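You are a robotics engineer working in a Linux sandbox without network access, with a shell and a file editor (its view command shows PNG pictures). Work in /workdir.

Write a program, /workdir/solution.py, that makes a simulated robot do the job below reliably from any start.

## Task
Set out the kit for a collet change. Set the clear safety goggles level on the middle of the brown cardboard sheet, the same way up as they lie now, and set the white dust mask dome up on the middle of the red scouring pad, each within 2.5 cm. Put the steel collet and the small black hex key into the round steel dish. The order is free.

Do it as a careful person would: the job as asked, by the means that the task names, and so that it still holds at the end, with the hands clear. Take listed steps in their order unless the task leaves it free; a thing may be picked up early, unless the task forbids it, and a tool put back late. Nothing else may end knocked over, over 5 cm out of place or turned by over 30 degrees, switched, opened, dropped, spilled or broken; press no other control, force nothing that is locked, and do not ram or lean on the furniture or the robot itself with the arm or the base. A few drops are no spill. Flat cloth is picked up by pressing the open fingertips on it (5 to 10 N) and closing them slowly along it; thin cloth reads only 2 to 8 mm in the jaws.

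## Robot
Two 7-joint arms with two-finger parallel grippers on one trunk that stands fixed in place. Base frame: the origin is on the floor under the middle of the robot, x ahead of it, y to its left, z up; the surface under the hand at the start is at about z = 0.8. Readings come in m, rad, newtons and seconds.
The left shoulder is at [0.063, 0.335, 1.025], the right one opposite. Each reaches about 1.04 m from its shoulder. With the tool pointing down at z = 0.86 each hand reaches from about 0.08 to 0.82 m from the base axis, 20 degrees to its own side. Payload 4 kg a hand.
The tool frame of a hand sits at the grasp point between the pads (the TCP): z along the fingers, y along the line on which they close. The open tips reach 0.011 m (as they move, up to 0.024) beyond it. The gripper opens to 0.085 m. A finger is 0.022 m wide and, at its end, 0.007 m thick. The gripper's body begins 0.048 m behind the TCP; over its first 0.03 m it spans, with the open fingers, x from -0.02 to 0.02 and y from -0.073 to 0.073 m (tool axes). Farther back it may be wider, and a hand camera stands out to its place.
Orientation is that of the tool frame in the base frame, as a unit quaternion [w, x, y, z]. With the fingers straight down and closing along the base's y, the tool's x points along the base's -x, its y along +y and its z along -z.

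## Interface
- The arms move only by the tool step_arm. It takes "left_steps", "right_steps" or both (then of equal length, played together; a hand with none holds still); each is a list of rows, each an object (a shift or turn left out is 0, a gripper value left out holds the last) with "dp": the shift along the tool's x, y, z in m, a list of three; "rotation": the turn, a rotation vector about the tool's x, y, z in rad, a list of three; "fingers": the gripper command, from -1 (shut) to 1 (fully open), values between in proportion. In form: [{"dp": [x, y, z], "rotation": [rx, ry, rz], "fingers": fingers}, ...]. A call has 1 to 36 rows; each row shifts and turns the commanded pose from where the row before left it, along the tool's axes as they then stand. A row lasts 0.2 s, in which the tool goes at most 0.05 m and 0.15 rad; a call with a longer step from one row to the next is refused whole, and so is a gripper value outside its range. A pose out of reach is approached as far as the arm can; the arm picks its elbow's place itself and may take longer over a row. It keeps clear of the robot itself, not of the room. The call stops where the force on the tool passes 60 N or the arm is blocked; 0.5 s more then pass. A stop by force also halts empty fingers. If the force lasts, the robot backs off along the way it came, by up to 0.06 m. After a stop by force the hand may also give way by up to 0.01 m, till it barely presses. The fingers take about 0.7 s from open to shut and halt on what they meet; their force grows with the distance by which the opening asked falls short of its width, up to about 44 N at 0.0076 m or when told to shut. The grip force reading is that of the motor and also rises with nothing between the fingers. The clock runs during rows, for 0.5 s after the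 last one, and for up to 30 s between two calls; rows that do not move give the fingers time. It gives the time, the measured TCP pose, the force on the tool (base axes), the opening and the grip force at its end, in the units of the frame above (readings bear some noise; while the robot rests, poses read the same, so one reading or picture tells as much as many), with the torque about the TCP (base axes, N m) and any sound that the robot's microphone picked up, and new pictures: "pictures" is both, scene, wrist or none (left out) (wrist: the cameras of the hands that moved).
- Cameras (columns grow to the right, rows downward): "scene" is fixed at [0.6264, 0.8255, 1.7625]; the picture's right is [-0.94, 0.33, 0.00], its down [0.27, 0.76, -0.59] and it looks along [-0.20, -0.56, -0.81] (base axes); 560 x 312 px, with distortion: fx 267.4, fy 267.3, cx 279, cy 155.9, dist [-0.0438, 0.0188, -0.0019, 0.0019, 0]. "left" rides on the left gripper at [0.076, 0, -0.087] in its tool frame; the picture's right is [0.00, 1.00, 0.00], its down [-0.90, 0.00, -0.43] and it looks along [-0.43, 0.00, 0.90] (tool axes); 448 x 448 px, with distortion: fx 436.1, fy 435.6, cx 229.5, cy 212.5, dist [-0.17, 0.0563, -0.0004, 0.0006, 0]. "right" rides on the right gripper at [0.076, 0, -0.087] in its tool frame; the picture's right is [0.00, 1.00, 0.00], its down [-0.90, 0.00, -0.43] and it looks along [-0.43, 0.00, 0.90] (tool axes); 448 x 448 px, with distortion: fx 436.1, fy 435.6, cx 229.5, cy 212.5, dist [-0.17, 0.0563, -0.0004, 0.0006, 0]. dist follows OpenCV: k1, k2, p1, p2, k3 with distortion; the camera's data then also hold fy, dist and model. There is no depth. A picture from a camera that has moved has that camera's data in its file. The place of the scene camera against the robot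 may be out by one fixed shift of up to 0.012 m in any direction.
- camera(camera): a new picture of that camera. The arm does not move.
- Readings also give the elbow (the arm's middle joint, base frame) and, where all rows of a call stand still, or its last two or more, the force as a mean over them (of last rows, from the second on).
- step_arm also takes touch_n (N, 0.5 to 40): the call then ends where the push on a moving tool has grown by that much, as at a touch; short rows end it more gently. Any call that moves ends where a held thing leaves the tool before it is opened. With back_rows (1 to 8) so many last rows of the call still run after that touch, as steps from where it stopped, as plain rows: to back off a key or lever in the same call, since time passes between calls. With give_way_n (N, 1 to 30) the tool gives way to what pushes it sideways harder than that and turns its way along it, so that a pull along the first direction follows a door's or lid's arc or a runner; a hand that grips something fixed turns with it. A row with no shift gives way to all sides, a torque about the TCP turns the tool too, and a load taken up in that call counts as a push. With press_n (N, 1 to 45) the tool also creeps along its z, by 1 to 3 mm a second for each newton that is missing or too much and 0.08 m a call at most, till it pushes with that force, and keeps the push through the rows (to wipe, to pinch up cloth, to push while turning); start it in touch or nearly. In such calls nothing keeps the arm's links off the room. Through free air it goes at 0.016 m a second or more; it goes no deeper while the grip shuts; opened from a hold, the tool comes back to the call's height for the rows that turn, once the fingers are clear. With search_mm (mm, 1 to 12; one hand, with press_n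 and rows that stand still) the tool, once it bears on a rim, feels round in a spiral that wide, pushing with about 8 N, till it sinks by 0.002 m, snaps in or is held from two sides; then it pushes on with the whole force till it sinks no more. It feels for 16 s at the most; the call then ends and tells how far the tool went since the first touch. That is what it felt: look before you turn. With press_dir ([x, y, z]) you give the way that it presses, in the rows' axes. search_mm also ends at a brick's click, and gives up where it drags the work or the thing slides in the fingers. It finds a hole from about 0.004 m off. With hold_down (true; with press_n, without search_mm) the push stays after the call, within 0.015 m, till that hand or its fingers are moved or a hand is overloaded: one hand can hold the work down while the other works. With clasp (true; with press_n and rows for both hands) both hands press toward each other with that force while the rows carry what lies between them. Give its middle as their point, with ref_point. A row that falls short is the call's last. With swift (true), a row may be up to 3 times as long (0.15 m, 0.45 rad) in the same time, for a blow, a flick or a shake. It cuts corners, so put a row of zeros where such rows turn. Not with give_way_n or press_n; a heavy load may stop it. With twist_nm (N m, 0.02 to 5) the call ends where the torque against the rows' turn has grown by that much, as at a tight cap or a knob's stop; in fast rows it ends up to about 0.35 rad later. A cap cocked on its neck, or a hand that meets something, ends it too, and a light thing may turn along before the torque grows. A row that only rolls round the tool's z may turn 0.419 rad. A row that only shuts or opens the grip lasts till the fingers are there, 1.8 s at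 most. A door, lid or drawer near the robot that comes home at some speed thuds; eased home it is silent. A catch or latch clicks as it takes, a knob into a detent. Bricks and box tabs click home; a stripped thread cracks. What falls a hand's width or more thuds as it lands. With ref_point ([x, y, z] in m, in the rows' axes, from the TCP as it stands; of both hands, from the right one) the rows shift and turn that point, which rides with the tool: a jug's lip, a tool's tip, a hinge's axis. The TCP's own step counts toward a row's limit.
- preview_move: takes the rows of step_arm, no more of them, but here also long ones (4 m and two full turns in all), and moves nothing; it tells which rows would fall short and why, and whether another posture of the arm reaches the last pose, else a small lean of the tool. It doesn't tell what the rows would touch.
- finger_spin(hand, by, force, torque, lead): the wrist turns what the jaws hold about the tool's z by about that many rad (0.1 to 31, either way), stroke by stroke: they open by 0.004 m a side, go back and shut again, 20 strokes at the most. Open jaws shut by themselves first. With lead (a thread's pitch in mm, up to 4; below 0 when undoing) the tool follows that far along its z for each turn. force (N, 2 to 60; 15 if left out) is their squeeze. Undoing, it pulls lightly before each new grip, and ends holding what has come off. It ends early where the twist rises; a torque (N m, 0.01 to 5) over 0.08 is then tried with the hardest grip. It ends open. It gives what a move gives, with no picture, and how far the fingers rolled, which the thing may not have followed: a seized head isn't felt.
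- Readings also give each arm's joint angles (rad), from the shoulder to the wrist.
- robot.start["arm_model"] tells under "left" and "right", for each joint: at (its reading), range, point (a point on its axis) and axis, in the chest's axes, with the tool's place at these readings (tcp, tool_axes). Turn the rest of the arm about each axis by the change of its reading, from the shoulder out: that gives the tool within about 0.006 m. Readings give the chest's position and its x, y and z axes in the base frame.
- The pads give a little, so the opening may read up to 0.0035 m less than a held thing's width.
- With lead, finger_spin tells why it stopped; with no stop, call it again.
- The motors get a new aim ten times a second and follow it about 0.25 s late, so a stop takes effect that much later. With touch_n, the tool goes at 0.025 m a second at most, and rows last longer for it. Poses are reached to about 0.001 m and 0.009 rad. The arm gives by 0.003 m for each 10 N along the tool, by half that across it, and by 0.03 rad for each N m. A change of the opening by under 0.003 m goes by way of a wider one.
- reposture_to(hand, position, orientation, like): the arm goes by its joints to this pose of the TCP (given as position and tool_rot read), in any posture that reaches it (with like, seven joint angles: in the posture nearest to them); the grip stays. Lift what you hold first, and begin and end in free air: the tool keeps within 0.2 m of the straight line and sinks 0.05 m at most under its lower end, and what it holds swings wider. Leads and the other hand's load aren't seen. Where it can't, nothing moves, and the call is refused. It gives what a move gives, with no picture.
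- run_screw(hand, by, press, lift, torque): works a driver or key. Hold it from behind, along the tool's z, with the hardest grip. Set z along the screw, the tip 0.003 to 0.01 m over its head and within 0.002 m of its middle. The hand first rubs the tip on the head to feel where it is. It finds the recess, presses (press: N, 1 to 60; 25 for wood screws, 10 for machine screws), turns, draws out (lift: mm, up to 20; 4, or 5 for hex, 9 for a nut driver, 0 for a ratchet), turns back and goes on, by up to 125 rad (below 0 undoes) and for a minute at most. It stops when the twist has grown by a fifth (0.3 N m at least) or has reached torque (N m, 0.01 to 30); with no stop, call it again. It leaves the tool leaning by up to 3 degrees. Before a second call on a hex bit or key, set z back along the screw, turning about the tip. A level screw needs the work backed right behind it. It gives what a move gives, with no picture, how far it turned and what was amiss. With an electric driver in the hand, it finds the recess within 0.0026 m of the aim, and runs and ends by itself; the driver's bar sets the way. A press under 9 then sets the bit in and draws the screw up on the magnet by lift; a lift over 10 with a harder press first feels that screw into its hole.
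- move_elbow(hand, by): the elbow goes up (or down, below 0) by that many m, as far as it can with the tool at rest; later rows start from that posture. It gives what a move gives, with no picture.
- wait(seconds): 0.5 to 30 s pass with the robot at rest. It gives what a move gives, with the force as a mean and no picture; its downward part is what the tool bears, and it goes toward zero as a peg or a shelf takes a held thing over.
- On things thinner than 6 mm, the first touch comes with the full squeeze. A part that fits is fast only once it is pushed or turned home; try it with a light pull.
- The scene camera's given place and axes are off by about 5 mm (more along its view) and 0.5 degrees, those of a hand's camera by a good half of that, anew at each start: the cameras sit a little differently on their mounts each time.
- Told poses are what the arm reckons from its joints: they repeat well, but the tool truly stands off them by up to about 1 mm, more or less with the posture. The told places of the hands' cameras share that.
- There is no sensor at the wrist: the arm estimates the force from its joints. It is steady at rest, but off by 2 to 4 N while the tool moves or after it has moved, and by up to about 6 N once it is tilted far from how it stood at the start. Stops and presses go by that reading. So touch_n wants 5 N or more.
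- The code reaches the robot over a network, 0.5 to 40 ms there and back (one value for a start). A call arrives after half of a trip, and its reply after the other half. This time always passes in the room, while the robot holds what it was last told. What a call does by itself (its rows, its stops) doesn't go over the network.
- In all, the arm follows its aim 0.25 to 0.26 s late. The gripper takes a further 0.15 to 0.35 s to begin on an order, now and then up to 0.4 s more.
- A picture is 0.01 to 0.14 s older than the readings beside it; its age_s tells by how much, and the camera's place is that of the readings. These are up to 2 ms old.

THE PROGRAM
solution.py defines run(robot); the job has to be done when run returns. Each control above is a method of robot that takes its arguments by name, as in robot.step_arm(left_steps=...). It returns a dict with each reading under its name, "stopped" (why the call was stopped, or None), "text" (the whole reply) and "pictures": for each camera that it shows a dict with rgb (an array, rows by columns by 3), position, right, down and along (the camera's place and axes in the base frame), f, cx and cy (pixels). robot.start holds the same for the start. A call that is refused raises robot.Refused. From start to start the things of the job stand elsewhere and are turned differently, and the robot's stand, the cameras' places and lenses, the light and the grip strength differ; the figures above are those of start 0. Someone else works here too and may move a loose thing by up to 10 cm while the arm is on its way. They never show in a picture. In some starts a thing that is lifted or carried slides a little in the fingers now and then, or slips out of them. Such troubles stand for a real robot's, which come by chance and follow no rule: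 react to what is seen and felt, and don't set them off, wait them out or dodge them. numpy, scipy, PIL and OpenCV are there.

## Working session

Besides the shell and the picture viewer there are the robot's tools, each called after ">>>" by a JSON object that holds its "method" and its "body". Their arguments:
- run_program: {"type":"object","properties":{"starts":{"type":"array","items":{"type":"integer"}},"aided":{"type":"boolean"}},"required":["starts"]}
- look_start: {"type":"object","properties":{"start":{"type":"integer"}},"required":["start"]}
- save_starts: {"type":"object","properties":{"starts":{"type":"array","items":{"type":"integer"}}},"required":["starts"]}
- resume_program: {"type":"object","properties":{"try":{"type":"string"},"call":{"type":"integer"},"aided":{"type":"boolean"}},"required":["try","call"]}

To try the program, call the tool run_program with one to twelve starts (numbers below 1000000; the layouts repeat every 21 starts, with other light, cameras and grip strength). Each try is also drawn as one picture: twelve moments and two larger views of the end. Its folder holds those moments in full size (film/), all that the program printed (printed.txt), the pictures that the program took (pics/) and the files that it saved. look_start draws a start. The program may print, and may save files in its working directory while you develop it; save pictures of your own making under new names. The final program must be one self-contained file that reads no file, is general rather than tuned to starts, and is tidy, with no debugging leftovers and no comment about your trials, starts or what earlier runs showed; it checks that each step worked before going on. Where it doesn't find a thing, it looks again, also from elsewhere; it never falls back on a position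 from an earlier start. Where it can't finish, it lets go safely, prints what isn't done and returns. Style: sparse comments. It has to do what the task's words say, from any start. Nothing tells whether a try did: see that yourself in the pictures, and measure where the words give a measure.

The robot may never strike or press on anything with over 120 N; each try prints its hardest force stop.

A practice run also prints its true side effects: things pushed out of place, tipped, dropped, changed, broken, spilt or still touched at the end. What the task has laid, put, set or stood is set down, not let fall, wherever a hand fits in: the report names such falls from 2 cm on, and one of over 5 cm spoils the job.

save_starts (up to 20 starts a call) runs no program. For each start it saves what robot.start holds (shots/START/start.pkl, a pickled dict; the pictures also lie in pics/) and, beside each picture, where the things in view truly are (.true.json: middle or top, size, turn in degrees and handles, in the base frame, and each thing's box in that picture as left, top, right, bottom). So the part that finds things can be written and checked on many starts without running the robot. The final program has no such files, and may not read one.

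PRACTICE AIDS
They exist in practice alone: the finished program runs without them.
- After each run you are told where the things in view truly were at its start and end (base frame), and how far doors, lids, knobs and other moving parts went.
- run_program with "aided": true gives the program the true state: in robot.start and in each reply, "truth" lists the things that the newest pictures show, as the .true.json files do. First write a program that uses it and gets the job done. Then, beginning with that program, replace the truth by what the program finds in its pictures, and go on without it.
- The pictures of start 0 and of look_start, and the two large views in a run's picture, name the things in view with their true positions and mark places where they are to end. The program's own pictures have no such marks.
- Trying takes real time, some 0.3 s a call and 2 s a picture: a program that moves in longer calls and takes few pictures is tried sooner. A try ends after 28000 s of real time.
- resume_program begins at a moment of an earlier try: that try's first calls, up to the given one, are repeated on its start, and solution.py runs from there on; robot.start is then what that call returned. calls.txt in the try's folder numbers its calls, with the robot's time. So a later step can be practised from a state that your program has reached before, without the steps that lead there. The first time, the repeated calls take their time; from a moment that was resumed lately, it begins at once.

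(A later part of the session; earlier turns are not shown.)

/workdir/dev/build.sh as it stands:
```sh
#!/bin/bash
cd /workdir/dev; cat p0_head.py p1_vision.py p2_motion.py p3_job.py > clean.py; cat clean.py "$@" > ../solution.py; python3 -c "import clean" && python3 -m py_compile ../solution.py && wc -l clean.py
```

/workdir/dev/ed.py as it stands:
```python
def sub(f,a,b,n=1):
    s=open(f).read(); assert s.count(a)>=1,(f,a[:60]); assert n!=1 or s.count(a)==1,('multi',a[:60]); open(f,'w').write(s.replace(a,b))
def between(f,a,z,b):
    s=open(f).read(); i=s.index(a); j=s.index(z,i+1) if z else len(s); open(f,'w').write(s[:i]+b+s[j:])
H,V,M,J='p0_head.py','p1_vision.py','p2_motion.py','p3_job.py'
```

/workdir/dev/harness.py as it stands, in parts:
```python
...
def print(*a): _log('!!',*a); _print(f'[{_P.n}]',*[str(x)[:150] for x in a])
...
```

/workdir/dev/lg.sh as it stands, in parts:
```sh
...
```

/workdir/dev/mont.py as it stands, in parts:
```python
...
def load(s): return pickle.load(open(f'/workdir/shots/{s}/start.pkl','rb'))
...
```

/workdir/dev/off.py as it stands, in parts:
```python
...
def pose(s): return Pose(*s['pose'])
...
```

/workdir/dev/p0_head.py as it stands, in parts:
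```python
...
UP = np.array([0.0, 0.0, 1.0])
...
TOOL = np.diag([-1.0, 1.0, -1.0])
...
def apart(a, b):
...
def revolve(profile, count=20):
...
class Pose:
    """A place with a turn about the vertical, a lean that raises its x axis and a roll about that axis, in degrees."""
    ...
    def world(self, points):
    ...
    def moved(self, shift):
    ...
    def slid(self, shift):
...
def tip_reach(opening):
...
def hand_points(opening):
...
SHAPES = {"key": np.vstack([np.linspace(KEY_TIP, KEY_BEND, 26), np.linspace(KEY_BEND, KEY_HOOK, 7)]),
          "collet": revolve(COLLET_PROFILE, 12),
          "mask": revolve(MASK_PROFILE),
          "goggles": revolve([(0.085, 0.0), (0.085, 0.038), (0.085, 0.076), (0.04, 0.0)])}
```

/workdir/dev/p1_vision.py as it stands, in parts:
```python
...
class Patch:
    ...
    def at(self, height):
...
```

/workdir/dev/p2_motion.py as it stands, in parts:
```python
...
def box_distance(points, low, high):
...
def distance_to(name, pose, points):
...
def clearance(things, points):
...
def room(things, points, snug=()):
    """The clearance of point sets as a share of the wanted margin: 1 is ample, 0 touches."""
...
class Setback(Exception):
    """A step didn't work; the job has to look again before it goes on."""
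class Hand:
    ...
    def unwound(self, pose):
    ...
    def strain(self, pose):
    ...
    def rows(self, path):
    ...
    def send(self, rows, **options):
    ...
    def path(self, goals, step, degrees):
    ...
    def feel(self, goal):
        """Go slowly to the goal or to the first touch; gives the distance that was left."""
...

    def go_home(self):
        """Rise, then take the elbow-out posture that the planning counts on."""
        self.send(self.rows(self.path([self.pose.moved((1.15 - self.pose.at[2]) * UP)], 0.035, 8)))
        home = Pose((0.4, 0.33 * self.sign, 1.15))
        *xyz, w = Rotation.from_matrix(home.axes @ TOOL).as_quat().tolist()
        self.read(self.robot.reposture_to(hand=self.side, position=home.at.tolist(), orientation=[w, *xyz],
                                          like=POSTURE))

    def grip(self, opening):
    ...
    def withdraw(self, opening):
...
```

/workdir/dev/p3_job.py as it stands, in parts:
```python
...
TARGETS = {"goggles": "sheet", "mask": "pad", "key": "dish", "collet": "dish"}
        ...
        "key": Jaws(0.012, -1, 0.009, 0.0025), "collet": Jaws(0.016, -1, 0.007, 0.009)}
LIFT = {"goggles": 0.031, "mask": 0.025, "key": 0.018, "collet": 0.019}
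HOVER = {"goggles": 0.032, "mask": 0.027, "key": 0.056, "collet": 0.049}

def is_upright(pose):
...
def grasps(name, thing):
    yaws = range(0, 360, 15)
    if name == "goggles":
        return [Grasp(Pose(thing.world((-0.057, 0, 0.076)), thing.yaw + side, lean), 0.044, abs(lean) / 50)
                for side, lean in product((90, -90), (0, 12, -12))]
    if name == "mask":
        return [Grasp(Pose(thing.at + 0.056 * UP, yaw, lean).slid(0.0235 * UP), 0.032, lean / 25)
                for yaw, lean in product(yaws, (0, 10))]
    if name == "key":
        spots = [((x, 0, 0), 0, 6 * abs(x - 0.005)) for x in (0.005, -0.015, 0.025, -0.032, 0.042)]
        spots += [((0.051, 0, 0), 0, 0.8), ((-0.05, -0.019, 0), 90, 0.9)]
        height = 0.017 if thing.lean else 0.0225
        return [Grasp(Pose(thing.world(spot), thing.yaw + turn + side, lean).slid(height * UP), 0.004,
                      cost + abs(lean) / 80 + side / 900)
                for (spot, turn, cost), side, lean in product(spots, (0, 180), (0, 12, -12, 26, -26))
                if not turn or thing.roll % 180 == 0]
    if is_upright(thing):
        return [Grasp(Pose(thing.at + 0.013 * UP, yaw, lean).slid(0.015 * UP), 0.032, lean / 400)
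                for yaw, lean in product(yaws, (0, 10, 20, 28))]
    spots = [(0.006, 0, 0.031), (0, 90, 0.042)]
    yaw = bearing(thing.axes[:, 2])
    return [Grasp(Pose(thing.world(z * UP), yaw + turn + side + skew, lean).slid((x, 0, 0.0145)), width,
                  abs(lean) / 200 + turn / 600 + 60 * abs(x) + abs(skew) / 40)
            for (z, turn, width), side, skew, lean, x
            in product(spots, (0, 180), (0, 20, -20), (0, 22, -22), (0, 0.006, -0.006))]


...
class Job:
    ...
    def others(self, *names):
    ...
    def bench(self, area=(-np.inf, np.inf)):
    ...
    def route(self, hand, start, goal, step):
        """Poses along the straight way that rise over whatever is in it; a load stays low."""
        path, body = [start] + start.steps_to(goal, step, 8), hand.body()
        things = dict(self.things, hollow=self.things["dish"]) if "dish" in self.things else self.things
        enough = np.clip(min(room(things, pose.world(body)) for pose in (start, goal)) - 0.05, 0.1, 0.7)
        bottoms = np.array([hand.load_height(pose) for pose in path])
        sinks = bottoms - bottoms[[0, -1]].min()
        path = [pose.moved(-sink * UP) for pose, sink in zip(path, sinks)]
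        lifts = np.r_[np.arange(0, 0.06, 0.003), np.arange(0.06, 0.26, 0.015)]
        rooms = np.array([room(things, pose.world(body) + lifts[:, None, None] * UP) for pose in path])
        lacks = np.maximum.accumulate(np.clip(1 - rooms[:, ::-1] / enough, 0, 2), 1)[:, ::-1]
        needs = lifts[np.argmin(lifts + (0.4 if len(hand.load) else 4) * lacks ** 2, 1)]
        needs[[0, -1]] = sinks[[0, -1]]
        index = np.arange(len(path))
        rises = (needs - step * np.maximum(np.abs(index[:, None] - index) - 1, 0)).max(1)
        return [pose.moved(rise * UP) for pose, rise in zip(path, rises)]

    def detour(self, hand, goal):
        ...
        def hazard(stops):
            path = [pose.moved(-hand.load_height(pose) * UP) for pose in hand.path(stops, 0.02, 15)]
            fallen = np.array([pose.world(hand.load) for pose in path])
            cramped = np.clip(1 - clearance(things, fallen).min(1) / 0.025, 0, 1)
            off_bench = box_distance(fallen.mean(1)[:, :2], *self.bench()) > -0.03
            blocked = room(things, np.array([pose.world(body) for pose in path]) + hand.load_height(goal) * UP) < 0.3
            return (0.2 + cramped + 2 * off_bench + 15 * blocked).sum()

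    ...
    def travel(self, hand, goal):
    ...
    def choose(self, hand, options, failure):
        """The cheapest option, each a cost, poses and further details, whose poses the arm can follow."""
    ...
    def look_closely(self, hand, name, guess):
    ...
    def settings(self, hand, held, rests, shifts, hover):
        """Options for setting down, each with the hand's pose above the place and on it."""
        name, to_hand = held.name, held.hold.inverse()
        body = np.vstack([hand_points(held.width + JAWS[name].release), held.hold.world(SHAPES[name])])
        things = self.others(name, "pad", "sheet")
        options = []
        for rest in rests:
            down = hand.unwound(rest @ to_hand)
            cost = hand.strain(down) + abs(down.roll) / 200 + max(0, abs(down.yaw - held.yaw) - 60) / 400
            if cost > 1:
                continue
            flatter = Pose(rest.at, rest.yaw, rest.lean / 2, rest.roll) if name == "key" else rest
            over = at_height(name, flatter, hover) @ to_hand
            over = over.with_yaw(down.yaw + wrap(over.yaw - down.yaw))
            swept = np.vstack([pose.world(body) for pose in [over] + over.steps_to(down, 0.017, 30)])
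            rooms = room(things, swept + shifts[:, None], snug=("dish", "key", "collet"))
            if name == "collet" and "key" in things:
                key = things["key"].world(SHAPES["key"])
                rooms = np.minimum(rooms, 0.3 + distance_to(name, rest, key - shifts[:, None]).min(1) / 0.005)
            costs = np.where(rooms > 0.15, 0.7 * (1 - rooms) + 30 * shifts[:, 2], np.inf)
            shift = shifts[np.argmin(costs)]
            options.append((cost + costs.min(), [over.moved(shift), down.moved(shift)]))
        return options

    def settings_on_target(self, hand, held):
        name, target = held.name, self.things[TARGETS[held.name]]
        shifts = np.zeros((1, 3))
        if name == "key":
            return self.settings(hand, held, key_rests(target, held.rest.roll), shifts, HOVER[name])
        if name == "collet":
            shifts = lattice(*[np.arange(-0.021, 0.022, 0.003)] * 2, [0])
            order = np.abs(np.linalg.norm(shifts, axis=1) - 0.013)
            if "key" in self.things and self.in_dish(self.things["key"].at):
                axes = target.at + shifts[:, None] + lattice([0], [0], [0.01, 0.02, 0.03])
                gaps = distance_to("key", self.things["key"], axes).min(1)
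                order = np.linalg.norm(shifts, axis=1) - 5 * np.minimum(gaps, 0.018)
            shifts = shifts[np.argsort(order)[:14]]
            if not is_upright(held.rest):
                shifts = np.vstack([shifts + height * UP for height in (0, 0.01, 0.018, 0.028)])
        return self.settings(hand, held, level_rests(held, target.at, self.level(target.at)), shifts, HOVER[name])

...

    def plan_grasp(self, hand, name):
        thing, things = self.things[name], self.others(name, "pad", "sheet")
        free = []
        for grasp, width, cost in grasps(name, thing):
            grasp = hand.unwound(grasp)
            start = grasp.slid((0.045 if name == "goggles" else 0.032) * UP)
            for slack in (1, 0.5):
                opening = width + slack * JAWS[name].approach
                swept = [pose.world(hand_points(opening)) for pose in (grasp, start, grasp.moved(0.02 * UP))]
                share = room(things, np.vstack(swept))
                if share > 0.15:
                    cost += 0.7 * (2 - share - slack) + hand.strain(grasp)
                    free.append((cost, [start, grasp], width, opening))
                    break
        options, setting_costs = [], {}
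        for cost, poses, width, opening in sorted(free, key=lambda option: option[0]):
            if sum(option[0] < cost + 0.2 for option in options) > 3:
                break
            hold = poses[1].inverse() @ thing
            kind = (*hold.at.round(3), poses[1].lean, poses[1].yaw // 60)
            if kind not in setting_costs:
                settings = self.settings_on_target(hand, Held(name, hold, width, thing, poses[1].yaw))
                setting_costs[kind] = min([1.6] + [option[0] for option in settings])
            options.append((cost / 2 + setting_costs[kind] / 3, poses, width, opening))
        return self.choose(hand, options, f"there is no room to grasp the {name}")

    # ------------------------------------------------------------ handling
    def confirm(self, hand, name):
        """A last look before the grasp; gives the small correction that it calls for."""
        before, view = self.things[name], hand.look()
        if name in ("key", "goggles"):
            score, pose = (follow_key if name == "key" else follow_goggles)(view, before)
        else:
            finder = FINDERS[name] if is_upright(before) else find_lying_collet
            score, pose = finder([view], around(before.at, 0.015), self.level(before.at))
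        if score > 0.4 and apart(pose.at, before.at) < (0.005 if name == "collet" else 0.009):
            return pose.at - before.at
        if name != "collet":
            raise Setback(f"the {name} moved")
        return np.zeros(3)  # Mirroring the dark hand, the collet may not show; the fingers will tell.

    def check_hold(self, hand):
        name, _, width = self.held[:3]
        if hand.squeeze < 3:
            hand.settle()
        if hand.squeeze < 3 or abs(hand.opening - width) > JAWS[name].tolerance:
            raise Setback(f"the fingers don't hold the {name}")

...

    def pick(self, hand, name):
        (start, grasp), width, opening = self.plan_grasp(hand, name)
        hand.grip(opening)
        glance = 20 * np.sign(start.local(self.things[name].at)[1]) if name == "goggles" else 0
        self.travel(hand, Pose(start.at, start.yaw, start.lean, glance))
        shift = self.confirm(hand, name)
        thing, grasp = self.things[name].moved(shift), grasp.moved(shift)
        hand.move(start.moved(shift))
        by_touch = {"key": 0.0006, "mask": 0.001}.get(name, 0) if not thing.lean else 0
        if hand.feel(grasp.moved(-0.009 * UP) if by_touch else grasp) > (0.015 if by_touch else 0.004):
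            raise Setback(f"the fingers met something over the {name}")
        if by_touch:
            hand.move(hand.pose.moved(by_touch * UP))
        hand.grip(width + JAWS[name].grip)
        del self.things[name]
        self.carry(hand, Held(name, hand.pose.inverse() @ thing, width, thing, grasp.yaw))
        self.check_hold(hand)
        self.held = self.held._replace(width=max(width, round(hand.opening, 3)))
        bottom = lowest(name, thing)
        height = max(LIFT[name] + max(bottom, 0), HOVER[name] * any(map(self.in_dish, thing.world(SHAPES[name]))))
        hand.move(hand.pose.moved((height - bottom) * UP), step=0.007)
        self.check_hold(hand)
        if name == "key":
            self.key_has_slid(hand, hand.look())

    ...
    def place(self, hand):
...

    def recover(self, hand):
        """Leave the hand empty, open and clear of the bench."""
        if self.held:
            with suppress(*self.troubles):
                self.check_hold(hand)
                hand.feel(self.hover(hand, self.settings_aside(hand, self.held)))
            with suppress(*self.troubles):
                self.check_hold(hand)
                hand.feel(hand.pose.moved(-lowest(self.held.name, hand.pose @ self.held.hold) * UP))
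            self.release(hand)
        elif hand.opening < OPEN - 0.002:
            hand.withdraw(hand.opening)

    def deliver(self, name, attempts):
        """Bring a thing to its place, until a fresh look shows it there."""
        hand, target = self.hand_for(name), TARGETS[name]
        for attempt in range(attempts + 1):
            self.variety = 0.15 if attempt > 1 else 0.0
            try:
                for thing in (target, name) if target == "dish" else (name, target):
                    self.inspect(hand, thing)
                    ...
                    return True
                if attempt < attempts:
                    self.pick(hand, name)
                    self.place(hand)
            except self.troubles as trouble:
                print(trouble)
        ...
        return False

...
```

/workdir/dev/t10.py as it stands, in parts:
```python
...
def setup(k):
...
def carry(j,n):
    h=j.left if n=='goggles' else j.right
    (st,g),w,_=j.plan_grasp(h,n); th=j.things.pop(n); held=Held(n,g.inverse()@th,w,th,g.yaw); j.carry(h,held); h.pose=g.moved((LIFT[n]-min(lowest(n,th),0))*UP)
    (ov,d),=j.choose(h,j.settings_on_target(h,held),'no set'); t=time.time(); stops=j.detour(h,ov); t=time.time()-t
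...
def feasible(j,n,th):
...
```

```bash
cd /workdir/dev && grep -h -A1 "confirm>look" ../runs/01[3-6]*/log.txt | grep "find_mask" | awk '{print $3}' | sort | tr '\n' ' '; cat > e8.py <<'E'
from ed import *
sub(J,'"key": 0.056, "collet": 0.049}','"key": 0.054, "collet": 0.047}')
sub(J,'''        enough = np.clip(min(room(things, pose.world(body)) for pose in (start, goal)) - 0.05, 0.1, 0.7)
''','''        snug = ("dish", "hollow") if self.held and self.held.name == "collet" else ()
        enough = np.clip(min(room(things, pose.world(body), snug) for pose in (start, goal)) - 0.05, 0.1, 0.7)
''')
sub(J,"lifts[:, None, None] * UP) for pose in path])","lifts[:, None, None] * UP, snug) for pose in path])")
sub(J,'"key": 0.018, "collet": 0.019}','"key": 0.018, "collet": 0.02}')
between(J,'        if score > 0.4 and apart(pose.at, before.at)','    def check_hold','''        if score > 0.4 and apart(pose.at, before.at) < (0.005 if name == "collet" else 0.009):
            return pose.at - before.at
        # The collet may mirror the dark hand and the mask's valve may be faint; then the fingers have to tell.
        if name == "collet" or name == "mask" and 0.2 < score <= 0.4:
            return np.zeros(3)
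        raise Setback(f"the {name} moved")

''')
sub(J,'''                if attempt < attempts:
                    self.pick(hand, name)
                    self.place(hand)
''','''                if attempt < attempts:
                    self.transfer(hand, name)
''')
sub(J,'''                for thing in (target, name) if''','''                if name == "collet" and attempt and "key" in self.things:
                    self.look_closely(hand, "key", self.things["key"])
                for thing in (target, name) if''')
sub(J,'    def plan_grasp(self, hand, name):\n','    def grasp_options(self, hand, name):\n        """Grasps that have room, rated also by how well the thing can be set down from them."""\n')
sub(J,'''        return self.choose(hand, options, f"there is no room to grasp the {name}")
''','''        return options

    def drag_options(self, hand, name):
        """Ways to press on a thing with the shut fingertips and draw it to where it has more room."""
        thing, things = self.things[name], self.others(name, "pad", "sheet")
        points = thing.world(SHAPES[name])
        pulls = [pull for pull in revolve([(0.04, 0)], 24) if box_distance((thing.at + pull)[:2], *self.bench()) < -0.02]
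        pull = max(pulls, key=lambda pull: sum(clearance(things, points + t * pull).min() / t for t in (0.3, 0.6, 1)))
        spots = points[2::4] if name == "key" else [[*thing.at[:2], points[:, 2].max()]]
        options = []
        for spot, yaw, lean, x in product(spots, range(0, 360, 20), (0, 20), (0, 0.008, -0.008)):
            press = hand.unwound(Pose(spot, yaw, lean).slid((x, 0, tip_reach(0))))
            poses = [press.slid(0.03 * UP), press, press.moved(pull)]
            share = room(things, np.vstack([pose.world(hand_points(0)) for pose in poses]))
            if share > 0.05:
                options.append((0.7 * (1 - share) + hand.strain(press) + lean / 100 + 20 * abs(x), poses))
        return options
''')
sub(J,'''    def pick(self, hand, name):
        (start, grasp), width, opening = self.plan_grasp(hand, name)
''','''    def drag(self, hand, name):
        (start, press, end), = self.choose(hand, self.drag_options(hand, name), f"the {name} is out of reach")
        hand.grip(0)
        self.travel(hand, start)
        if hand.feel(press.moved(-0.006 * UP)) < 0.014:
            hand.stroke(end.at - press.at)
        hand.withdraw(0)

    def pick(self, hand, name, options):
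        (start, grasp), width, opening = self.choose(hand, options, f"the {name} is out of reach")
''')
sub(J,'''    def recover(self''','''    def transfer(self, hand, name):
        options = self.grasp_options(hand, name)
        if options or TARGETS[name] != "dish":
            self.pick(hand, name, options)
            self.place(hand)
        else:
            self.drag(hand, name)

    def recover(self''')
sub(M,'''    def go_home(''','''    def stroke(self, shift):
        self.send(self.rows([self.pose] * 3 + self.path([self.pose.moved(shift)], 0.003, 3)), press_n=8)

    def go_home(''')
sub('t10.py','j.plan_grasp(h,n)',"j.choose(h,j.grasp_options(h,n),'no')")
E
python3 e8.py && cat > x4.py <<'E'

# force one drag of the key, the upright collet and the lying collet
_go=Job.grasp_options; _forced=set()
def _g(s,hand,name):
    k=(name,is_upright(s.things[name]),_drops.get(name,0))
    if k not in _forced and k[2]: _forced.add(k); print('FORCED drag',k); return []
    return _go(s,hand,name)
Job.grasp_options=_g
del TARGETS['goggles'],TARGETS['mask']
E
./build.sh harness.py x3.py x4.py && python3 t10.py 2 7 12 15 | cut -d'|' -f3-; cat > t15.py <<'E'
from t10 import *
F=pickle.load(open('/tmp/falls.pkl','rb')); j=setup(0)
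for k,n,th,T in F:
    if k not in (3,4,6,7,9,13,20): continue
    th=Pose(*th); j.things={m:Pose(*p) for m,p in T.items()}
    g={m:distance_to(m,p,th.world(SHAPES[n])).min() for m,p in j.others('pad','sheet').items()}
    if min(g.values())<.02 and feasible(j,n,th) is None:
        j.things[n]=th; a=len(j.grasp_options(j.right,n)); t=time.time(); o=j.drag_options(j.right,n) if not a else []
        print(k,n[0],'g' if a else 'd%.1f'%min(x[0] for x in o) if o else 'NONE',end='; ',flush=True)
E
python3 t15.py
```

```text
0.28 0.31 0.34 0.41 0.44 0.44 0.45 0.47 0.48 0.49 0.55 0.55 0.56 0.57 0.60 0.61 0.63 0.65 0.65 0.67 0.68 0.70 0.71 0.71 0.73 0.73 0.73 0.75 0.76 0.77 0.77 0.77 0.77 0.78 0.79 0.79 0.81 0.81 0.82 0.82 0.83 0.83 0.83 0.84 0.85 1255 clean.py
 k n12 h54 t0.1 none 0 odd 5/25 | c n15 h47 t0.4 none 0 odd 1/24
 k n19 h54 t0.3 none 0 odd 0/24 | c n8 h47 t0.5 none 9 odd 3/21
 k n12 h54 t0.2 none 1 odd 1/24 | c* n16 h47 t0.2 none 0 odd 1/20
 k n10 h54 t0.2 none 0 odd 0/24 | c* n26 h53 t0.3 none 1 odd 2/28
3 k d0.3; 3 c g; 3 c d0.2; 3 c g; 3 c g; 4 k d0.2; 4 k g; 4 k d0.1; 4 c d0.7; 6 c d0.5; 6 c d1.0; 7 c g; 7 c d0.9; 7 c d0.5; 7 c d0.4; 7 c g; 7 c d0.3; 9 k d0.2; 9 k d0.2; 9 k d0.2; 9 k d0.1; 9 c NONE; 13 c NONE; 20 c d0.6; 20 c d0.6; 20 c d0.6; 20 c d0.2; 
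```

>>> {"method": "run_program", "body": {"starts": [28,24,25,41], "aided": true}}

```text
start 28: the program ran to its end; ended at 577 s after 522 calls; force stops 0; side effects: none; picture: runs/017_start28/film.png
truly, at the start (base frame, m): safety goggles middle [0.424, 0.132, 0.837], turned -153.0 degrees; cardboard sheet middle [0.49, 0.382, 0.802], turned -90.0 degrees; dust mask middle [0.475, -0.228, 0.832], turned -90.0 degrees; scouring pad middle [0.475, -0.068, 0.805], turned -90.0 degrees; steel collet middle [0.574, -0.37, 0.821], turned -64.0 degrees; weighing dish middle [0.558, -0.505, 0.82], turned -58.0 degrees; four millimetre hex key middle [0.379, -0.417, 0.802], turned -141.0 degrees; console emergency stop middle [0.619, -0.5, 0.935], slid to 0.0 (shut 0.0, open 0.008); nail brush middle [0.445, -0.538, 0.817], turned -90.0 degrees; cell light switch middle [0.632, -0.456, 0.852], turned to 90.0 degrees (shut 0.0, open 90.0); eighty-hole perforated plate middle [0.774, 0.106, 0.876], turned -89.0 degrees; main switch middle [0.632, -0.531, 0.852], turned to 90.0 degrees (shut 0.0, open 90.0); blue count clear button middle [0.636, -0.385, 0.85], slid to -0.0 (shut 0.0, open 0.004); black stop button middle [0.636, -0.335, 0.85], slid to -0.0 (shut 0.0, open 0.004); green start button middle [0.636, -0.285, 0.85], slid to -0.0 (shut 0.0, open 0.004); thin carbide rod middle [0.936, 0.024, 0.907], turned -117.0 degrees
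truly, at the end (base frame, m): safety goggles middle [0.424, 0.132, 0.837], turned -153.0 degrees; cardboard sheet middle [0.49, 0.382, 0.802], turned -90.0 degrees; dust mask middle [0.475, -0.228, 0.832], turned -90.0 degrees; scouring pad middle [0.475, -0.068, 0.805], turned -90.0 degrees; steel collet middle [0.62, -0.47, 0.815], turned 105.0 degrees; weighing dish middle [0.558, -0.505, 0.82], turned -59.0 degrees; four millimetre hex key middle [0.552, -0.516, 0.815], turned 77.0 degrees; console emergency stop middle [0.619, -0.5, 0.935], slid to 0.0 (shut 0.0, open 0.008); black stop button middle [0.636, -0.335, 0.85], slid to -0.0 (shut 0.0, open 0.004); green start button middle [0.636, -0.285, 0.85], slid to -0.0 (shut 0.0, open 0.004); blue count clear button middle [0.636, -0.385, 0.85], slid to -0.0 (shut 0.0, open 0.004); nail brush middle [0.445, -0.538, 0.817], turned -90.0 degrees; cell light switch middle [0.632, -0.456, 0.852], turned to 90.0 degrees (shut 0.0, open 90.0); main switch middle [0.632, -0.531, 0.852], turned to 90.0 degrees (shut 0.0, open 90.0)
truly, parts that move: console emergency stop slides from 0 (shut) to 8 (open) mm: 0 at the start, 0 to 0 on the way, 0 at the end; cell light switch turns from 0 (shut) to 90 (open) degrees: 90 at the start, 90 to 90 on the way, 90 at the end; main switch turns from 0 (shut) to 90 (open) degrees: 90 at the start, 90 to 90 on the way, 90 at the end; blue count clear button slides from 0 (shut) to 4 (open) mm: -0 at the start, -0 to -0 on the way, -0 at the end; black stop button slides from 0 (shut) to 4 (open) mm: -0 at the start, -0 to -0 on the way, -0 at the end; green start button slides from 0 (shut) to 4 (open) mm: -0 at the start, -0 to -0 on the way, -0 at the end; jaws drawer slides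 from 0 (shut) to 420 (open) mm: 0 at the start, 0 to 0 on the way, 0 at the end; bench scale tare button slides from 0 (shut) to 2 (open) mm: -0 at the start, -0 to -0 on the way, -0 at the end
[57] the right hand INJECTED drop of key
[70] FORCED drag ('key', np.False_, 1)
[102] the right hand INJECTED drop of key
[115] FORCED drag ('key', np.False_, 2)
[183] the right hand INJECTED drop of collet
[201] FORCED drag ('collet', np.True_, 1)
[223] FORCED drag ('collet', np.False_, 1)
[302] the right hand INJECTED drop of collet
[330] FORCED drag ('collet', np.False_, 2)
[330] the collet is out of reach
[355] the collet is out of reach
[400] the collet is out of reach
[415] the collet is out of reach
[485] the collet is out of reach
[522] Not done: the collet isn't seen in the dish.
cpu 128 pics 170

start 24: the program ran to its end; ended at 426 s after 377 calls; force stops 0; side effects: none; picture: runs/017_start24/film.png
truly, at the start (base frame, m): safety goggles middle [0.518, 0.145, 0.837], turned 94.0 degrees; cardboard sheet middle [0.547, 0.491, 0.802], turned -90.0 degrees; dust mask middle [0.601, -0.175, 0.832], turned 77.0 degrees; scouring pad middle [0.516, -0.026, 0.805], turned -12.0 degrees; steel collet middle [0.593, -0.478, 0.821], turned -171.0 degrees; weighing dish middle [0.545, -0.393, 0.82], turned -90.0 degrees; four millimetre hex key middle [0.439, -0.271, 0.79], turned -8.0 degrees; nail brush middle [0.495, -0.483, 0.817], turned -90.0 degrees; console emergency stop middle [0.669, -0.55, 0.935], slid to 0.0 (shut 0.0, open 0.008); green start button middle [0.686, -0.335, 0.85], slid to -0.0 (shut 0.0, open 0.004); black stop button middle [0.686, -0.385, 0.85], slid to -0.0 (shut 0.0, open 0.004); blue count clear button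 middle [0.686, -0.435, 0.85], slid to -0.0 (shut 0.0, open 0.004); cell light switch middle [0.682, -0.506, 0.852], turned to 90.0 degrees (shut 0.0, open 90.0)
truly, at the end (base frame, m): safety goggles middle [0.518, 0.145, 0.837], turned 94.0 degrees; cardboard sheet middle [0.547, 0.491, 0.802], turned -90.0 degrees; dust mask middle [0.601, -0.175, 0.832], turned 77.0 degrees; scouring pad middle [0.516, -0.026, 0.805], turned -12.0 degrees; steel collet middle [0.542, -0.405, 0.819], turned -23.0 degrees; weighing dish middle [0.545, -0.393, 0.82], turned -90.0 degrees; four millimetre hex key middle [0.555, -0.397, 0.827], turned -30.0 degrees; nail brush middle [0.495, -0.483, 0.817], turned -90.0 degrees; green start button middle [0.686, -0.335, 0.85], slid to -0.0 (shut 0.0, open 0.004); console emergency stop middle [0.669, -0.55, 0.935], slid to 0.0 (shut 0.0, open 0.008); black stop button middle [0.686, -0.385, 0.85], slid to -0.0 (shut 0.0, open 0.004); blue count clear button middle [0.686, -0.435, 0.85], slid to -0.0 (shut 0.0, open 0.004); cell light switch middle [0.682, -0.506, 0.852], turned to 90.0 degrees (shut 0.0, open 90.0)
truly, parts that move: console emergency stop slides from 0 (shut) to 8 (open) mm: 0 at the start, 0 to 0 on the way, 0 at the end; green start button slides from 0 (shut) to 4 (open) mm: -0 at the start, -0 to -0 on the way, -0 at the end; black stop button slides from 0 (shut) to 4 (open) mm: -0 at the start, -0 to -0 on the way, -0 at the end; blue count clear button slides from 0 (shut) to 4 (open) mm: -0 at the start, -0 to -0 on the way, -0 at the end; cell light switch turns from 0 (shut) to 90 (open) degrees: 90 at the start, 90 to 90 on the way, 90 at the end; main switch turns from 0 (shut) to 90 (open) degrees: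 90 at the start, 90 to 90 on the way, 90 at the end; narrow cupboard door turns from 0 (shut) to 100 (open) degrees: 0 at the start, 0 to 0 on the way, 0 at the end; console cupboard door turns from 0 (shut) to 100 (open) degrees: 0 at the start, 0 to 0 on the way, 0 at the end
[57] the right hand INJECTED drop of key
[75] FORCED drag ('key', np.True_, 1)
[113] the right hand INJECTED drop of key
[131] FORCED drag ('key', np.True_, 2)
[205] the right hand INJECTED drop of collet
[223] FORCED drag ('collet', np.True_, 1)
[264] the right hand INJECTED drop of collet
[282] FORCED drag ('collet', np.False_, 2)
cpu 95 pics 108

start 25: the program ran to its end; ended at 408 s after 356 calls; force stops 0; side effects: none; picture: runs/017_start25/film.png
truly, at the start (base frame, m): safety goggles middle [0.475, 0.168, 0.837], turned -90.0 degrees; cardboard sheet middle [0.49, 0.438, 0.802], turned -90.0 degrees; dust mask middle [0.475, -0.172, 0.832], turned -90.0 degrees; scouring pad middle [0.532, -0.013, 0.805], turned -104.0 degrees; steel collet middle [0.525, -0.307, 0.821], turned -3.0 degrees; weighing dish middle [0.561, -0.46, 0.82], turned 159.0 degrees; four millimetre hex key middle [0.426, -0.28, 0.802], turned -5.0 degrees; nail brush middle [0.445, -0.482, 0.817], turned -90.0 degrees; green start button middle [0.636, -0.335, 0.85], slid to -0.0 (shut 0.0, open 0.004); black stop button middle [0.636, -0.385, 0.85], slid to -0.0 (shut 0.0, open 0.004); blue count clear button middle [0.636, -0.435, 0.85], slid to -0.0 (shut 0.0, open 0.004); cell light switch middle [0.632, -0.506, 0.852], turned to 90.0 degrees (shut 0.0, open 90.0)
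truly, at the end (base frame, m): safety goggles middle [0.475, 0.168, 0.837], turned -90.0 degrees; cardboard sheet middle [0.49, 0.438, 0.802], turned -90.0 degrees; dust mask middle [0.475, -0.172, 0.832], turned -90.0 degrees; scouring pad middle [0.532, -0.013, 0.805], turned -104.0 degrees; steel collet middle [0.55, -0.464, 0.825], turned -48.0 degrees; weighing dish middle [0.561, -0.461, 0.82], turned 159.0 degrees; four millimetre hex key middle [0.561, -0.471, 0.826], turned -88.0 degrees; nail brush middle [0.445, -0.482, 0.817], turned -90.0 degrees; green start button middle [0.636, -0.335, 0.85], slid to -0.0 (shut 0.0, open 0.004); console emergency stop middle [0.619, -0.55, 0.935], slid to 0.0 (shut 0.0, open 0.008); black stop button middle [0.636, -0.385, 0.85], slid to -0.0 (shut 0.0, open 0.004); blue count clear button middle [0.636, -0.435, 0.85], slid to -0.0 (shut 0.0, open 0.004); cell light switch middle [0.632, -0.506, 0.852], turned to 90.0 degrees (shut 0.0, open 90.0); main switch middle [0.632, -0.581, 0.852], turned to 90.0 degrees (shut 0.0, open 90.0)
truly, parts that move: green start button slides from 0 (shut) to 4 (open) mm: -0 at the start, -0 to -0 on the way, -0 at the end; black stop button slides from 0 (shut) to 4 (open) mm: -0 at the start, -0 to -0 on the way, -0 at the end; blue count clear button slides from 0 (shut) to 4 (open) mm: -0 at the start, -0 to -0 on the way, -0 at the end; cell light switch turns from 0 (shut) to 90 (open) degrees: 90 at the start, 90 to 90 on the way, 90 at the end; main switch turns from 0 (shut) to 90 (open) degrees: 90 at the start, 90 to 90 on the way, 90 at the end; console emergency stop slides from 0 (shut) to 8 (open) mm: 0 at the start, 0 to 0 on the way, 0 at the end; jaws drawer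 slides from 0 (shut) to 420 (open) mm: 0 at the start, 0 to 0 on the way, 0 at the end; narrow cupboard door turns from 0 (shut) to 100 (open) degrees: 0 at the start, 0 to 0 on the way, 0 at the end
[57] the right hand INJECTED drop of key
[70] FORCED drag ('key', np.True_, 1)
[108] the right hand INJECTED drop of key
[121] FORCED drag ('key', np.True_, 2)
[156] the fingers don't hold the key
[193] the right hand INJECTED drop of collet
[216] FORCED drag ('collet', np.False_, 1)
[252] the right hand INJECTED drop of collet
[275] FORCED drag ('collet', np.True_, 2)
cpu 88 pics 99

start 41: the program ran to its end; ended at 400 s after 381 calls; force stops 0; side effects: collet was dropped, not set down; steel collet was let fall 5 cm into its place; picture: runs/017_start41/film.png
truly, at the start (base frame, m): safety goggles middle [0.546, 0.202, 0.837], turned 2.0 degrees; cardboard sheet middle [0.527, 0.447, 0.802], turned 99.0 degrees; dust mask middle [0.566, -0.154, 0.832], turned -146.0 degrees; scouring pad middle [0.525, 0.032, 0.805], turned -90.0 degrees; steel collet middle [0.569, -0.459, 0.821], turned -94.0 degrees; weighing dish middle [0.623, -0.339, 0.82], turned -99.0 degrees; four millimetre hex key middle [0.47, -0.291, 0.802], turned 147.0 degrees; console emergency stop middle [0.669, -0.5, 0.935], slid to 0.0 (shut 0.0, open 0.008); nail brush middle [0.495, -0.438, 0.817], turned -90.0 degrees; cell light switch middle [0.681, -0.456, 0.852], turned to 90.0 degrees (shut 0.0, open 90.0); blue count clear button middle [0.686, -0.385, 0.85], slid to -0.0 (shut 0.0, open 0.004); black stop button middle [0.686, -0.335, 0.85], slid to -0.0 (shut 0.0, open 0.004); main switch middle [0.681, -0.531, 0.852], turned to 90.0 degrees (shut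 0.0, open 90.0); green start button middle [0.686, -0.285, 0.85], slid to -0.0 (shut 0.0, open 0.004); eighty-hole perforated plate middle [0.824, 0.106, 0.876], turned -89.0 degrees
truly, at the end (base frame, m): safety goggles middle [0.546, 0.202, 0.837], turned 2.0 degrees; cardboard sheet middle [0.527, 0.447, 0.802], turned 99.0 degrees; dust mask middle [0.566, -0.154, 0.832], turned -146.0 degrees; scouring pad middle [0.525, 0.032, 0.805], turned -90.0 degrees; steel collet middle [0.648, -0.482, 0.815], turned 167.0 degrees; weighing dish middle [0.628, -0.335, 0.82], turned -92.0 degrees; four millimetre hex key middle [0.632, -0.326, 0.827], turned 66.0 degrees; nail brush middle [0.495, -0.438, 0.817], turned -90.0 degrees; console emergency stop middle [0.669, -0.5, 0.935], slid to 0.0 (shut 0.0, open 0.008); black stop button middle [0.686, -0.335, 0.85], slid to -0.0 (shut 0.0, open 0.004); green start button middle [0.686, -0.285, 0.85], slid to -0.0 (shut 0.0, open 0.004); blue count clear button middle [0.686, -0.385, 0.85], slid to -0.0 (shut 0.0, open 0.004); cell light switch middle [0.681, -0.456, 0.852], turned to 90.0 degrees (shut 0.0, open 90.0)
truly, parts that move: console emergency stop slides from 0 (shut) to 8 (open) mm: 0 at the start, 0 to 0 on the way, 0 at the end; cell light switch turns from 0 (shut) to 90 (open) degrees: 90 at the start, 90 to 90 on the way, 90 at the end; blue count clear button slides from 0 (shut) to 4 (open) mm: -0 at the start, -0 to -0 on the way, -0 at the end; black stop button slides from 0 (shut) to 4 (open) mm: -0 at the start, -0 to -0 on the way, -0 at the end; main switch turns from 0 (shut) to 90 (open) degrees: 90 at the start, 90 to 90 on the way, 90 at the end; green start button slides from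 0 (shut) to 4 (open) mm: -0 at the start, -0 to -0 on the way, -0 at the end; console cupboard door turns from 0 (shut) to 100 (open) degrees: 0 at the start, 0 to 0 on the way, 0 at the end; narrow cupboard door turns from 0 (shut) to 100 (open) degrees: 0 at the start, 0 to 0 on the way, 0 at the end
[57] the right hand INJECTED drop of key
[70] FORCED drag ('key', np.False_, 1)
[108] the right hand INJECTED drop of key
[126] FORCED drag ('key', np.True_, 2)
[200] the right hand INJECTED drop of collet
[223] FORCED drag ('collet', np.False_, 1)
[223] the collet is out of reach
[238] the collet is out of reach
[253] the collet is out of reach
[268] the collet is out of reach
[283] the collet is out of reach
[298] the collet is out of reach
[323] the collet is out of reach
[338] the collet is out of reach
[353] the collet is out of reach
[381] Not done: the collet isn't seen in the dish.
cpu 87 pics 125
```

```bash
cd /workdir/dev && for r in 28 24 25 41; do grep -A2 "drag>feel\|drag>stroke" ../runs/017_start$r/log.txt | grep "drag>feel\|stroke\|TRUE" | sed -E 's/ +/ /g; s/q3,7.*//; s/.*drag>//; s/four millimetre hex //; s/([[ -])0\./\1./g; s/, / /g' | cut -c1-100; done; echo; ./lg.sh 17.41 190 223 150 | grep -v "find_dish\|view>\|find_key\|find_collet"; echo;  ./lg.sh 17.28 294 330 150 | grep -v "find_dish\|view>\|find_key\|find_collet"
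```

```text
feel 9 [ .4436 -.4451 .8339] [60. . .] w .0 16.5 F [-.1 -.6 .1] 
 TRUE key [.482 -.463 .813] -> [.482 -.463 .813] yaw 156.0 tilt 91 [.778 .847]
stroke 17 [ .414 -.4267 .8238] [60. . -1.] w .0 16.7 F [4.4 -4.2 8.2] 
feel 9 [ .4361 -.4386 .8328] [-20. -. -.] w .0 17.2 F [.2 .2 1.0] 
stroke 17 [ .4057 -.4195 .8238] [-20. 1. -.] w .0 17.0 F [5.2 -3.8 6.7] 
feel 10 [ .5792 -.41 .8586] [-20. 20. .] w .0 16.9 F [.6 -1.3 1.8] 
stroke 17 [ .5665 -.3896 .8261] [-20. 21. .] w .0 17.0 F [3.5 -4.8 7.7] 
feel 9 [ .595 -.4173 .8531] [-20. 20. .] w .0 16.3 F [-.5 -.4 .9] 
stroke 17 [ .5637 -.3993 .837 ] [-20. 20. -.] w .0 17.4 F [.5 -.4 -.2] 
 TRUE steel collet [.603 -.423 .815] -> [.599 -.417 .815] yaw -59.0 tilt 82 [.792 .838]
feel 10 [ .5906 -.4141 .8528] [-20. 20. -.] w .0 16.3 F [.2 -.1 1.0] 
stroke 17 [ .561 -.3968 .8384] [-20. 20. .] w .0 16.4 F [1.1 .3 -.1] 
 TRUE steel collet [.6 -.417 .815] -> [.594 -.408 .815] yaw -75.0 tilt 82 [.792 .838]
feel 9 [ .5775 -.3066 .8278] [-100. . .] w .0 20.9 F [-2.0 1.8 -.8] 
stroke 17 [ .5455 -.2878 .8277] [-100. . 1.] w .0 16.3 F [3.3 1.4 7.9] 
 TRUE key [.543 -.337 .802] -> [.513 -.319 .802] yaw 26.0 tilt 0 [.8 .804]
feel 10 [ .5531 -.294 .8277] [-40. -. -.] w .0 15.8 F [.2 .9 -.9] 
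stroke 17 [ .5209 -.2755 .8276] [-40. 1. .] w .0 15.8 F [2.8 -1.4 6.9] 
 TRUE key [.536 -.319 .802] -> [.504 -.3 .802] yaw 32.0 tilt 0 [.8 .804]
feel 10 [ .5843 -.4641 .8655] [-80. -. -.] w .0 20.7 F [1.7 .4 -1.1] 
stroke 17 [ .5948 -.4988 .8657] [-80. -. .] w .0 16.0 F [-1.2 6.1 7.6] 
 TRUE steel collet [.584 -.465 .821] -> [.595 -.499 .821] yaw -174.0 tilt 0 [.8 .842]
feel 9 [ .5676 -.4728 .8556] [40. . .] w .0 16.0 F [-.8 1.4 .0] 
stroke 17 [ .58 -.5112 .8546] [40. . -.] w .0 15.1 F [2.4 2.6 4.5] 
 TRUE steel collet [.567 -.472 .815] -> [.574 -.491 .822] yaw -163.0 tilt 124 [.793 .852]
feel 10 [ .4844 -.4088 .8278] [-40. . -.] w .0 30.9 F [-.2 .3 .5] 
stroke 17 [ .512 -.3819 .828 ] [-40. . -.] w .0 28.3 F [-.9 -2.0 6.8] 
 TRUE key [.53 -.395 .802] -> [.557 -.368 .802] yaw 11.0 tilt 0 [.8 .804]
feel 9 [ .5285 -.3872 .828 ] [-60. . -.] w .0 27.9 F [-.1 .3 .8] 
stroke 17 [ .4966 -.3677 .8278] [-60. 1. .] w .0 28.1 F [4.1 -.6 8.1] 
 TRUE key [.565 -.39 .802] -> [.534 -.371 .802] yaw 14.0 tilt 0 [.8 .804]
feel 10 [ .5305 -.3911 .8568] [-40. . -.] w .0 30.6 F [.1 .7 .6] 
stroke 17 [ .5114 -.358 .856 ] [-40. 1. .] w .0 27.7 F [1.7 -1.9 8.7] 
 TRUE steel collet [.529 -.39 .815] -> [.519 -.369 .817] yaw 37.0 tilt 98 [.791 .844]
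feel 9 [ .5228 -.3529 .8659] [100. . -.] w .0 30.7 F [.1 -.3 1.6] 
stroke 17 [ .5166 -.3171 .8661] [100. -1. -.] w .0 27.8 F [2.0 -2.2 8.2] 
 TRUE steel collet [.523 -.352 .821] -> [.517 -.317 .821] yaw 42.0 tilt 179 [.8 .842]
feel 10 [ .5654 -.2497 .8274] [80. . .] w .0 33.8 F [.1 -.3 2.2] 
stroke 17 [ .5336 -.2678 .8272] [80. . -.] w .0 33.9 F [2.7 1.7 7.8] 
 TRUE key [.538 -.287 .802] -> [.508 -.304 .802] yaw 69.0 tilt 180 [.8 .804]
feel 10 [ .558 -.2574 .8274] [160. . -.] w .0 36.6 F [-.3 .4 2.7] 
stroke 17 [ .5206 -.2571 .8274] [160. -1. -.] w .0 35.0 F [3.9 .8 8.3] 
 TRUE key [.566 -.302 .802] -> [.529 -.302 .802] yaw 85.0 tilt 0 [.8 .804]

191 t239 r transfer>pick 1 [.5637 -.4642 .8801] [45 10 0] w .0484 .1 F [.3 -.5 .5] 
192 t241 r transfer>pick>feel 8 [.5679 -.4606 .8486] [45 10 -0] w .0484 .0 F [.3 -.5 1.1] 
193 t243 r transfer>pick>grip 1 [.5677 -.4604 .849] [45 10 -0] w .0321 44.7 F [.6 -1.0 1.5] 
194 t244 r transfer>pick 3 [.5679 -.4607 .8687] [45 10 -0] w .0321 45.1 F [.4 -.4 -3.5] 
 TRUE steel collet [.569 -.46 .821] -> [.57 -.46 .841] yaw -93.0 tilt 0 [.82 .862]
 choose to set down the collet cost .21 [.628 -.346 .853] [-330 10 -0]
197 t247 r transfer>place>hover>travel 4 [.5935 -.4108 .8963] [38 10 -0] w .0321 44.4 F [.2 .0 -1.4] 
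 TRUE steel collet [.57 -.46 .841] -> [.595 -.41 .868] yaw -99.0 tilt 0 [.847 .889]
198 t248 r transfer>place>hover>travel>grip 1 [.5936 -.4109 .8965] [38 10 -0] w .0484 .0 F [.3 -.9 -.2] 
 TRUE steel collet [.595 -.41 .868] -> [.633 -.444 .815] yaw 101.0 tilt 82 [.792 .839]
 TRUE weighing dish [.623 -.339 .82] -> [.628 -.335 .82] yaw -92.0 tilt 0 [.8 .841]
 TRUE four millimetre hex key [.63 -.328 .827] -> [.632 -.326 .827] yaw 66.0 tilt 24 [.804 .85]
199 t248 r transfer>place>hover>travel 1 [.5931 -.4116 .9158] [38 10 -0] w .0484 .1 F [.2 .1 -.5] 
 TRUE steel collet [.633 -.444 .815] -> [.646 -.471 .815] yaw 114.0 tilt 82 [.789 .841]
200 t250 r transfer>place>hover>travel>grip 1 [.5932 -.4117 .9158] [38 10 -0] w .0 34.4 F [.8 -.9 -.7] 
 TRUE steel collet [.646 -.471 .815] -> [.648 -.482 .815] yaw 167.0 tilt 82 [.795 .835]
!! the right hand INJECTED drop of collet
 find_lying_collet collet .71 [.649 -.48  .815][14. -82. -0] ERR [1.4 2.4] 
 find_lying_collet collet .69 [.65  -.485 .815][10. -82. 0] ERR [1.7 -2.8] 
!! FORCED drag ('collet' np.False_ 1)
!! the collet is out of reach

294 t373 r transfer>pick>feel 8 [.588 -.403 .8287] [-31 22 0] w .058 .1 F [.2 .1 -.1] 
295 t374 r transfer>pick>grip 1 [.5878 -.4037 .8285] [-31 22 0] w .0476 20.7 F [.7 -.2 -.6] 
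296 t376 r transfer>pick 3 [.5883 -.4031 .8491] [-31 22 0] w .0476 20.5 F [.1 -.1 -2.5] 
 TRUE steel collet [.594 -.408 .815] -> [.595 -.407 .835] yaw -75.0 tilt 82 [.812 .858]
 choose to set down the collet cost 1.31 [.571 -.505 .86] [-1 22 0]
299 t381 r transfer>place>hover>travel 9 [.5704 -.4107 .8698] [-1 22 0] w .0476 20.5 F [2.0 -1.0 -2.9] 
 TRUE steel collet [.594 -.407 .835] -> [.578 -.411 .856] yaw -44.0 tilt 83 [.833 .879]
300 t383 r transfer>place>hover>travel>grip 1 [.5708 -.4109 .8697] [-1 22 0] w .0639 .2 F [1.9 -.9 .4] 
 TRUE steel collet [.578 -.411 .856] -> [.62 -.471 .815] yaw 105.0 tilt 83 [.793 .837]
301 t383 r transfer>place>hover>travel 1 [.5708 -.4107 .8902] [-1 22 0] w .0639 .1 F [1.5 -.6 -1.9] 
302 t385 r transfer>place>hover>travel>grip 1 [.5709 -.4107 .8899] [-1 22 0] w .0 16.2 F [1.2 -.3 -1.9] 
!! the right hand INJECTED drop of collet
 find_lying_collet collet .44 [.614 -.454 .815][50. -82. -0] ERR [-5.9 15.6] 
 find_lying_collet collet .54 [.618 -.47  .815][12. -82. -0] ERR [-1.6 -.5] 
 find_lying_collet collet .56 [.617 -.47  .815][7. -82. -0] ERR [-3.3 .4] 
!! FORCED drag ('collet' np.False_ 2)
!! the collet is out of reach
```

```bash
cd /workdir/dev && cat > e9.py <<'E'
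from ed import *
sub(J,"(0, 22, -22), (0, 0.006, -0.006))]","(0, 22, -22, 34), (0, 0.006, -0.006))]")
sub(J,"product(yaws, (0, 10, 20, 28))]","product(yaws, (0, 10, 20, 28, 36))]")
sub(J,"0.032, lean / 400)","0.032, (lean / 80) ** 2)")
sub(J,'''        for spot, yaw, lean, x in product(spots, range(0, 360, 20), (0, 20), (0, 0.008, -0.008)):
''','''        contacts = [(0, 0), (0, 0.008), (0, -0.008), (20, 0.013), (36, 0.013)]
        options = []
        for spot, yaw, (lean, x) in product(spots, range(0, 360, 20), contacts):
''')
sub(J,'''points[:, 2].max()]]
        options = []
''','''points[:, 2].max()]]
''')
sub(M,'''        self.send(self.rows([self.pose] * 3 + self.path([self.pose.moved(shift)], 0.003, 3)), press_n=8)
''','''        rows = self.rows([self.pose] * 3 + self.path([self.pose.moved(shift)], 0.003, 3))
        self.send(rows, press_n=8, press_dir=(TOOL @ -self.pose.axes[2]).tolist())
''')
sub(J,"off_bench = box_distance(fallen.mean(1)[:, :2], *self.bench()) > -0.03","near_edge = np.maximum(1 + box_distance(fallen.mean(1)[:, :2], *self.bench()) / 0.09, 0)")
sub(J,"2 * off_bench","2 * near_edge ** 2")
E
python3 e9.py && ./build.sh harness.py && (python3 t10.py 0 1 2 3 4 5 6 7 8 9 10 > /tmp/a.txt 2>&1 & python3 t10.py 11 12 13 14 15 16 17 18 19 20 > /tmp/b.txt 2>&1; wait); cat /tmp/a.txt /tmp/b.txt | sed -E 's/ t[0-9.]+//g; s/ odd [0-9]+//g'
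```

```text
1257 clean.py
0 g n20 h32 | m n9 h27 | k n13 h54 none 0/27 | c* n22 h47 none 0/25
1 g n16 h32 | m n10 h27 | k n13 h54 none 0/24 | c* n19 h47 none 3/26
2 g n17 h32 | m* n18 h27 | k n12 h54 none 0/21 | c* n21 h47 none 0/27
3 g n19 h32 | m n10 h27 | k* n19 h54 none 0/24 | c n11 h47 none 2/25
4 g n15 h32 | m n10 h27 | k n13 h54 none 3/27 | c* n14 h47 none 0/27
5 g n21 h32 | m n13 h27 | k n14 h54 none 1/21 | c* n30 h47 none 0/29
6 g n14 h32 | m n12 h27 | k n18 h54 none 0/24 | c* n28 h47 none 0/29
7 g n14 h32 | m n10 h27 | k n19 h54 none 0/29 | c* n17 h47 none 0/29
8 g n19 h32 | m n10 h27 | k n13 h54 none 0/23 | c* n27 h47 none 0/29
9 g n16 h32 | m n13 h27 | k n15 h54 none 4/27 | c* n30 h47 none 0/26
10 g n22 h32 | m* n17 h27 | k* n17 h54 none 0/27 | c n15 h47 none 0/25
11 g n19 h32 | m n11 h27 | k n13 h54 none 0/27 | c n15 h47 none 0/24
12 g n14 h32 | m n11 h27 | k n12 h54 none 0/23 | c* n16 h47 none 0/24
13 g n16 h32 | m n10 h27 | k n13 h54 none 1/25 | c* n52 h47 none 1/29
14 g n14 h32 | m n10 h27 | k* n14 h54 none 0/24 | c* n21 h56 none 0/27
15 g n15 h32 | m* n21 h27 | k n10 h54 none 0/26 | c* n26 h53 none 1/28
16 g n15 h32 | m n10 h27 | k n8 h54 none 0/23 | c n8 h47 none 0/19
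17 g n15 h32 | m n10 h27 | k* n42 h54 none 3/30 | c* n31 h47 none 1/28
18 g n20 h32 | m* n14 h27 | k* n23 h54 none 0/29 | c* n27 h47 none 0/29
19 g n14 h32 | m n10 h27 | k* n16 h54 none 0/29 | c* n24 h50 none 1/27
20 g n14 h32 | m n11 h27 | k* n23 h54 none 1/29 | c n8 h47 none 1/22
```

```bash
cd /workdir/dev && python3 - <<'E'
from ed import *
sub(J,'snug = ("dish", "hollow") if','snug = ("dish", "hollow", "key") if')
E
./build.sh harness.py && python3 t10.py 14 15 19 | sed -E 's/ t[0-9.]+//g; s/ odd [0-9]+//g'
```

```text
1257 clean.py
14 g n14 h32 | m n10 h27 | k* n14 h54 none 0/30 | c* n21 h47 none 0/24
15 g n15 h32 | m* n21 h27 | k n10 h54 none 0/23 | c* n26 h47 none 0/28
19 g n14 h32 | m n10 h27 | k* n16 h54 none 1/25 | c* n24 h47 none 0/23
```

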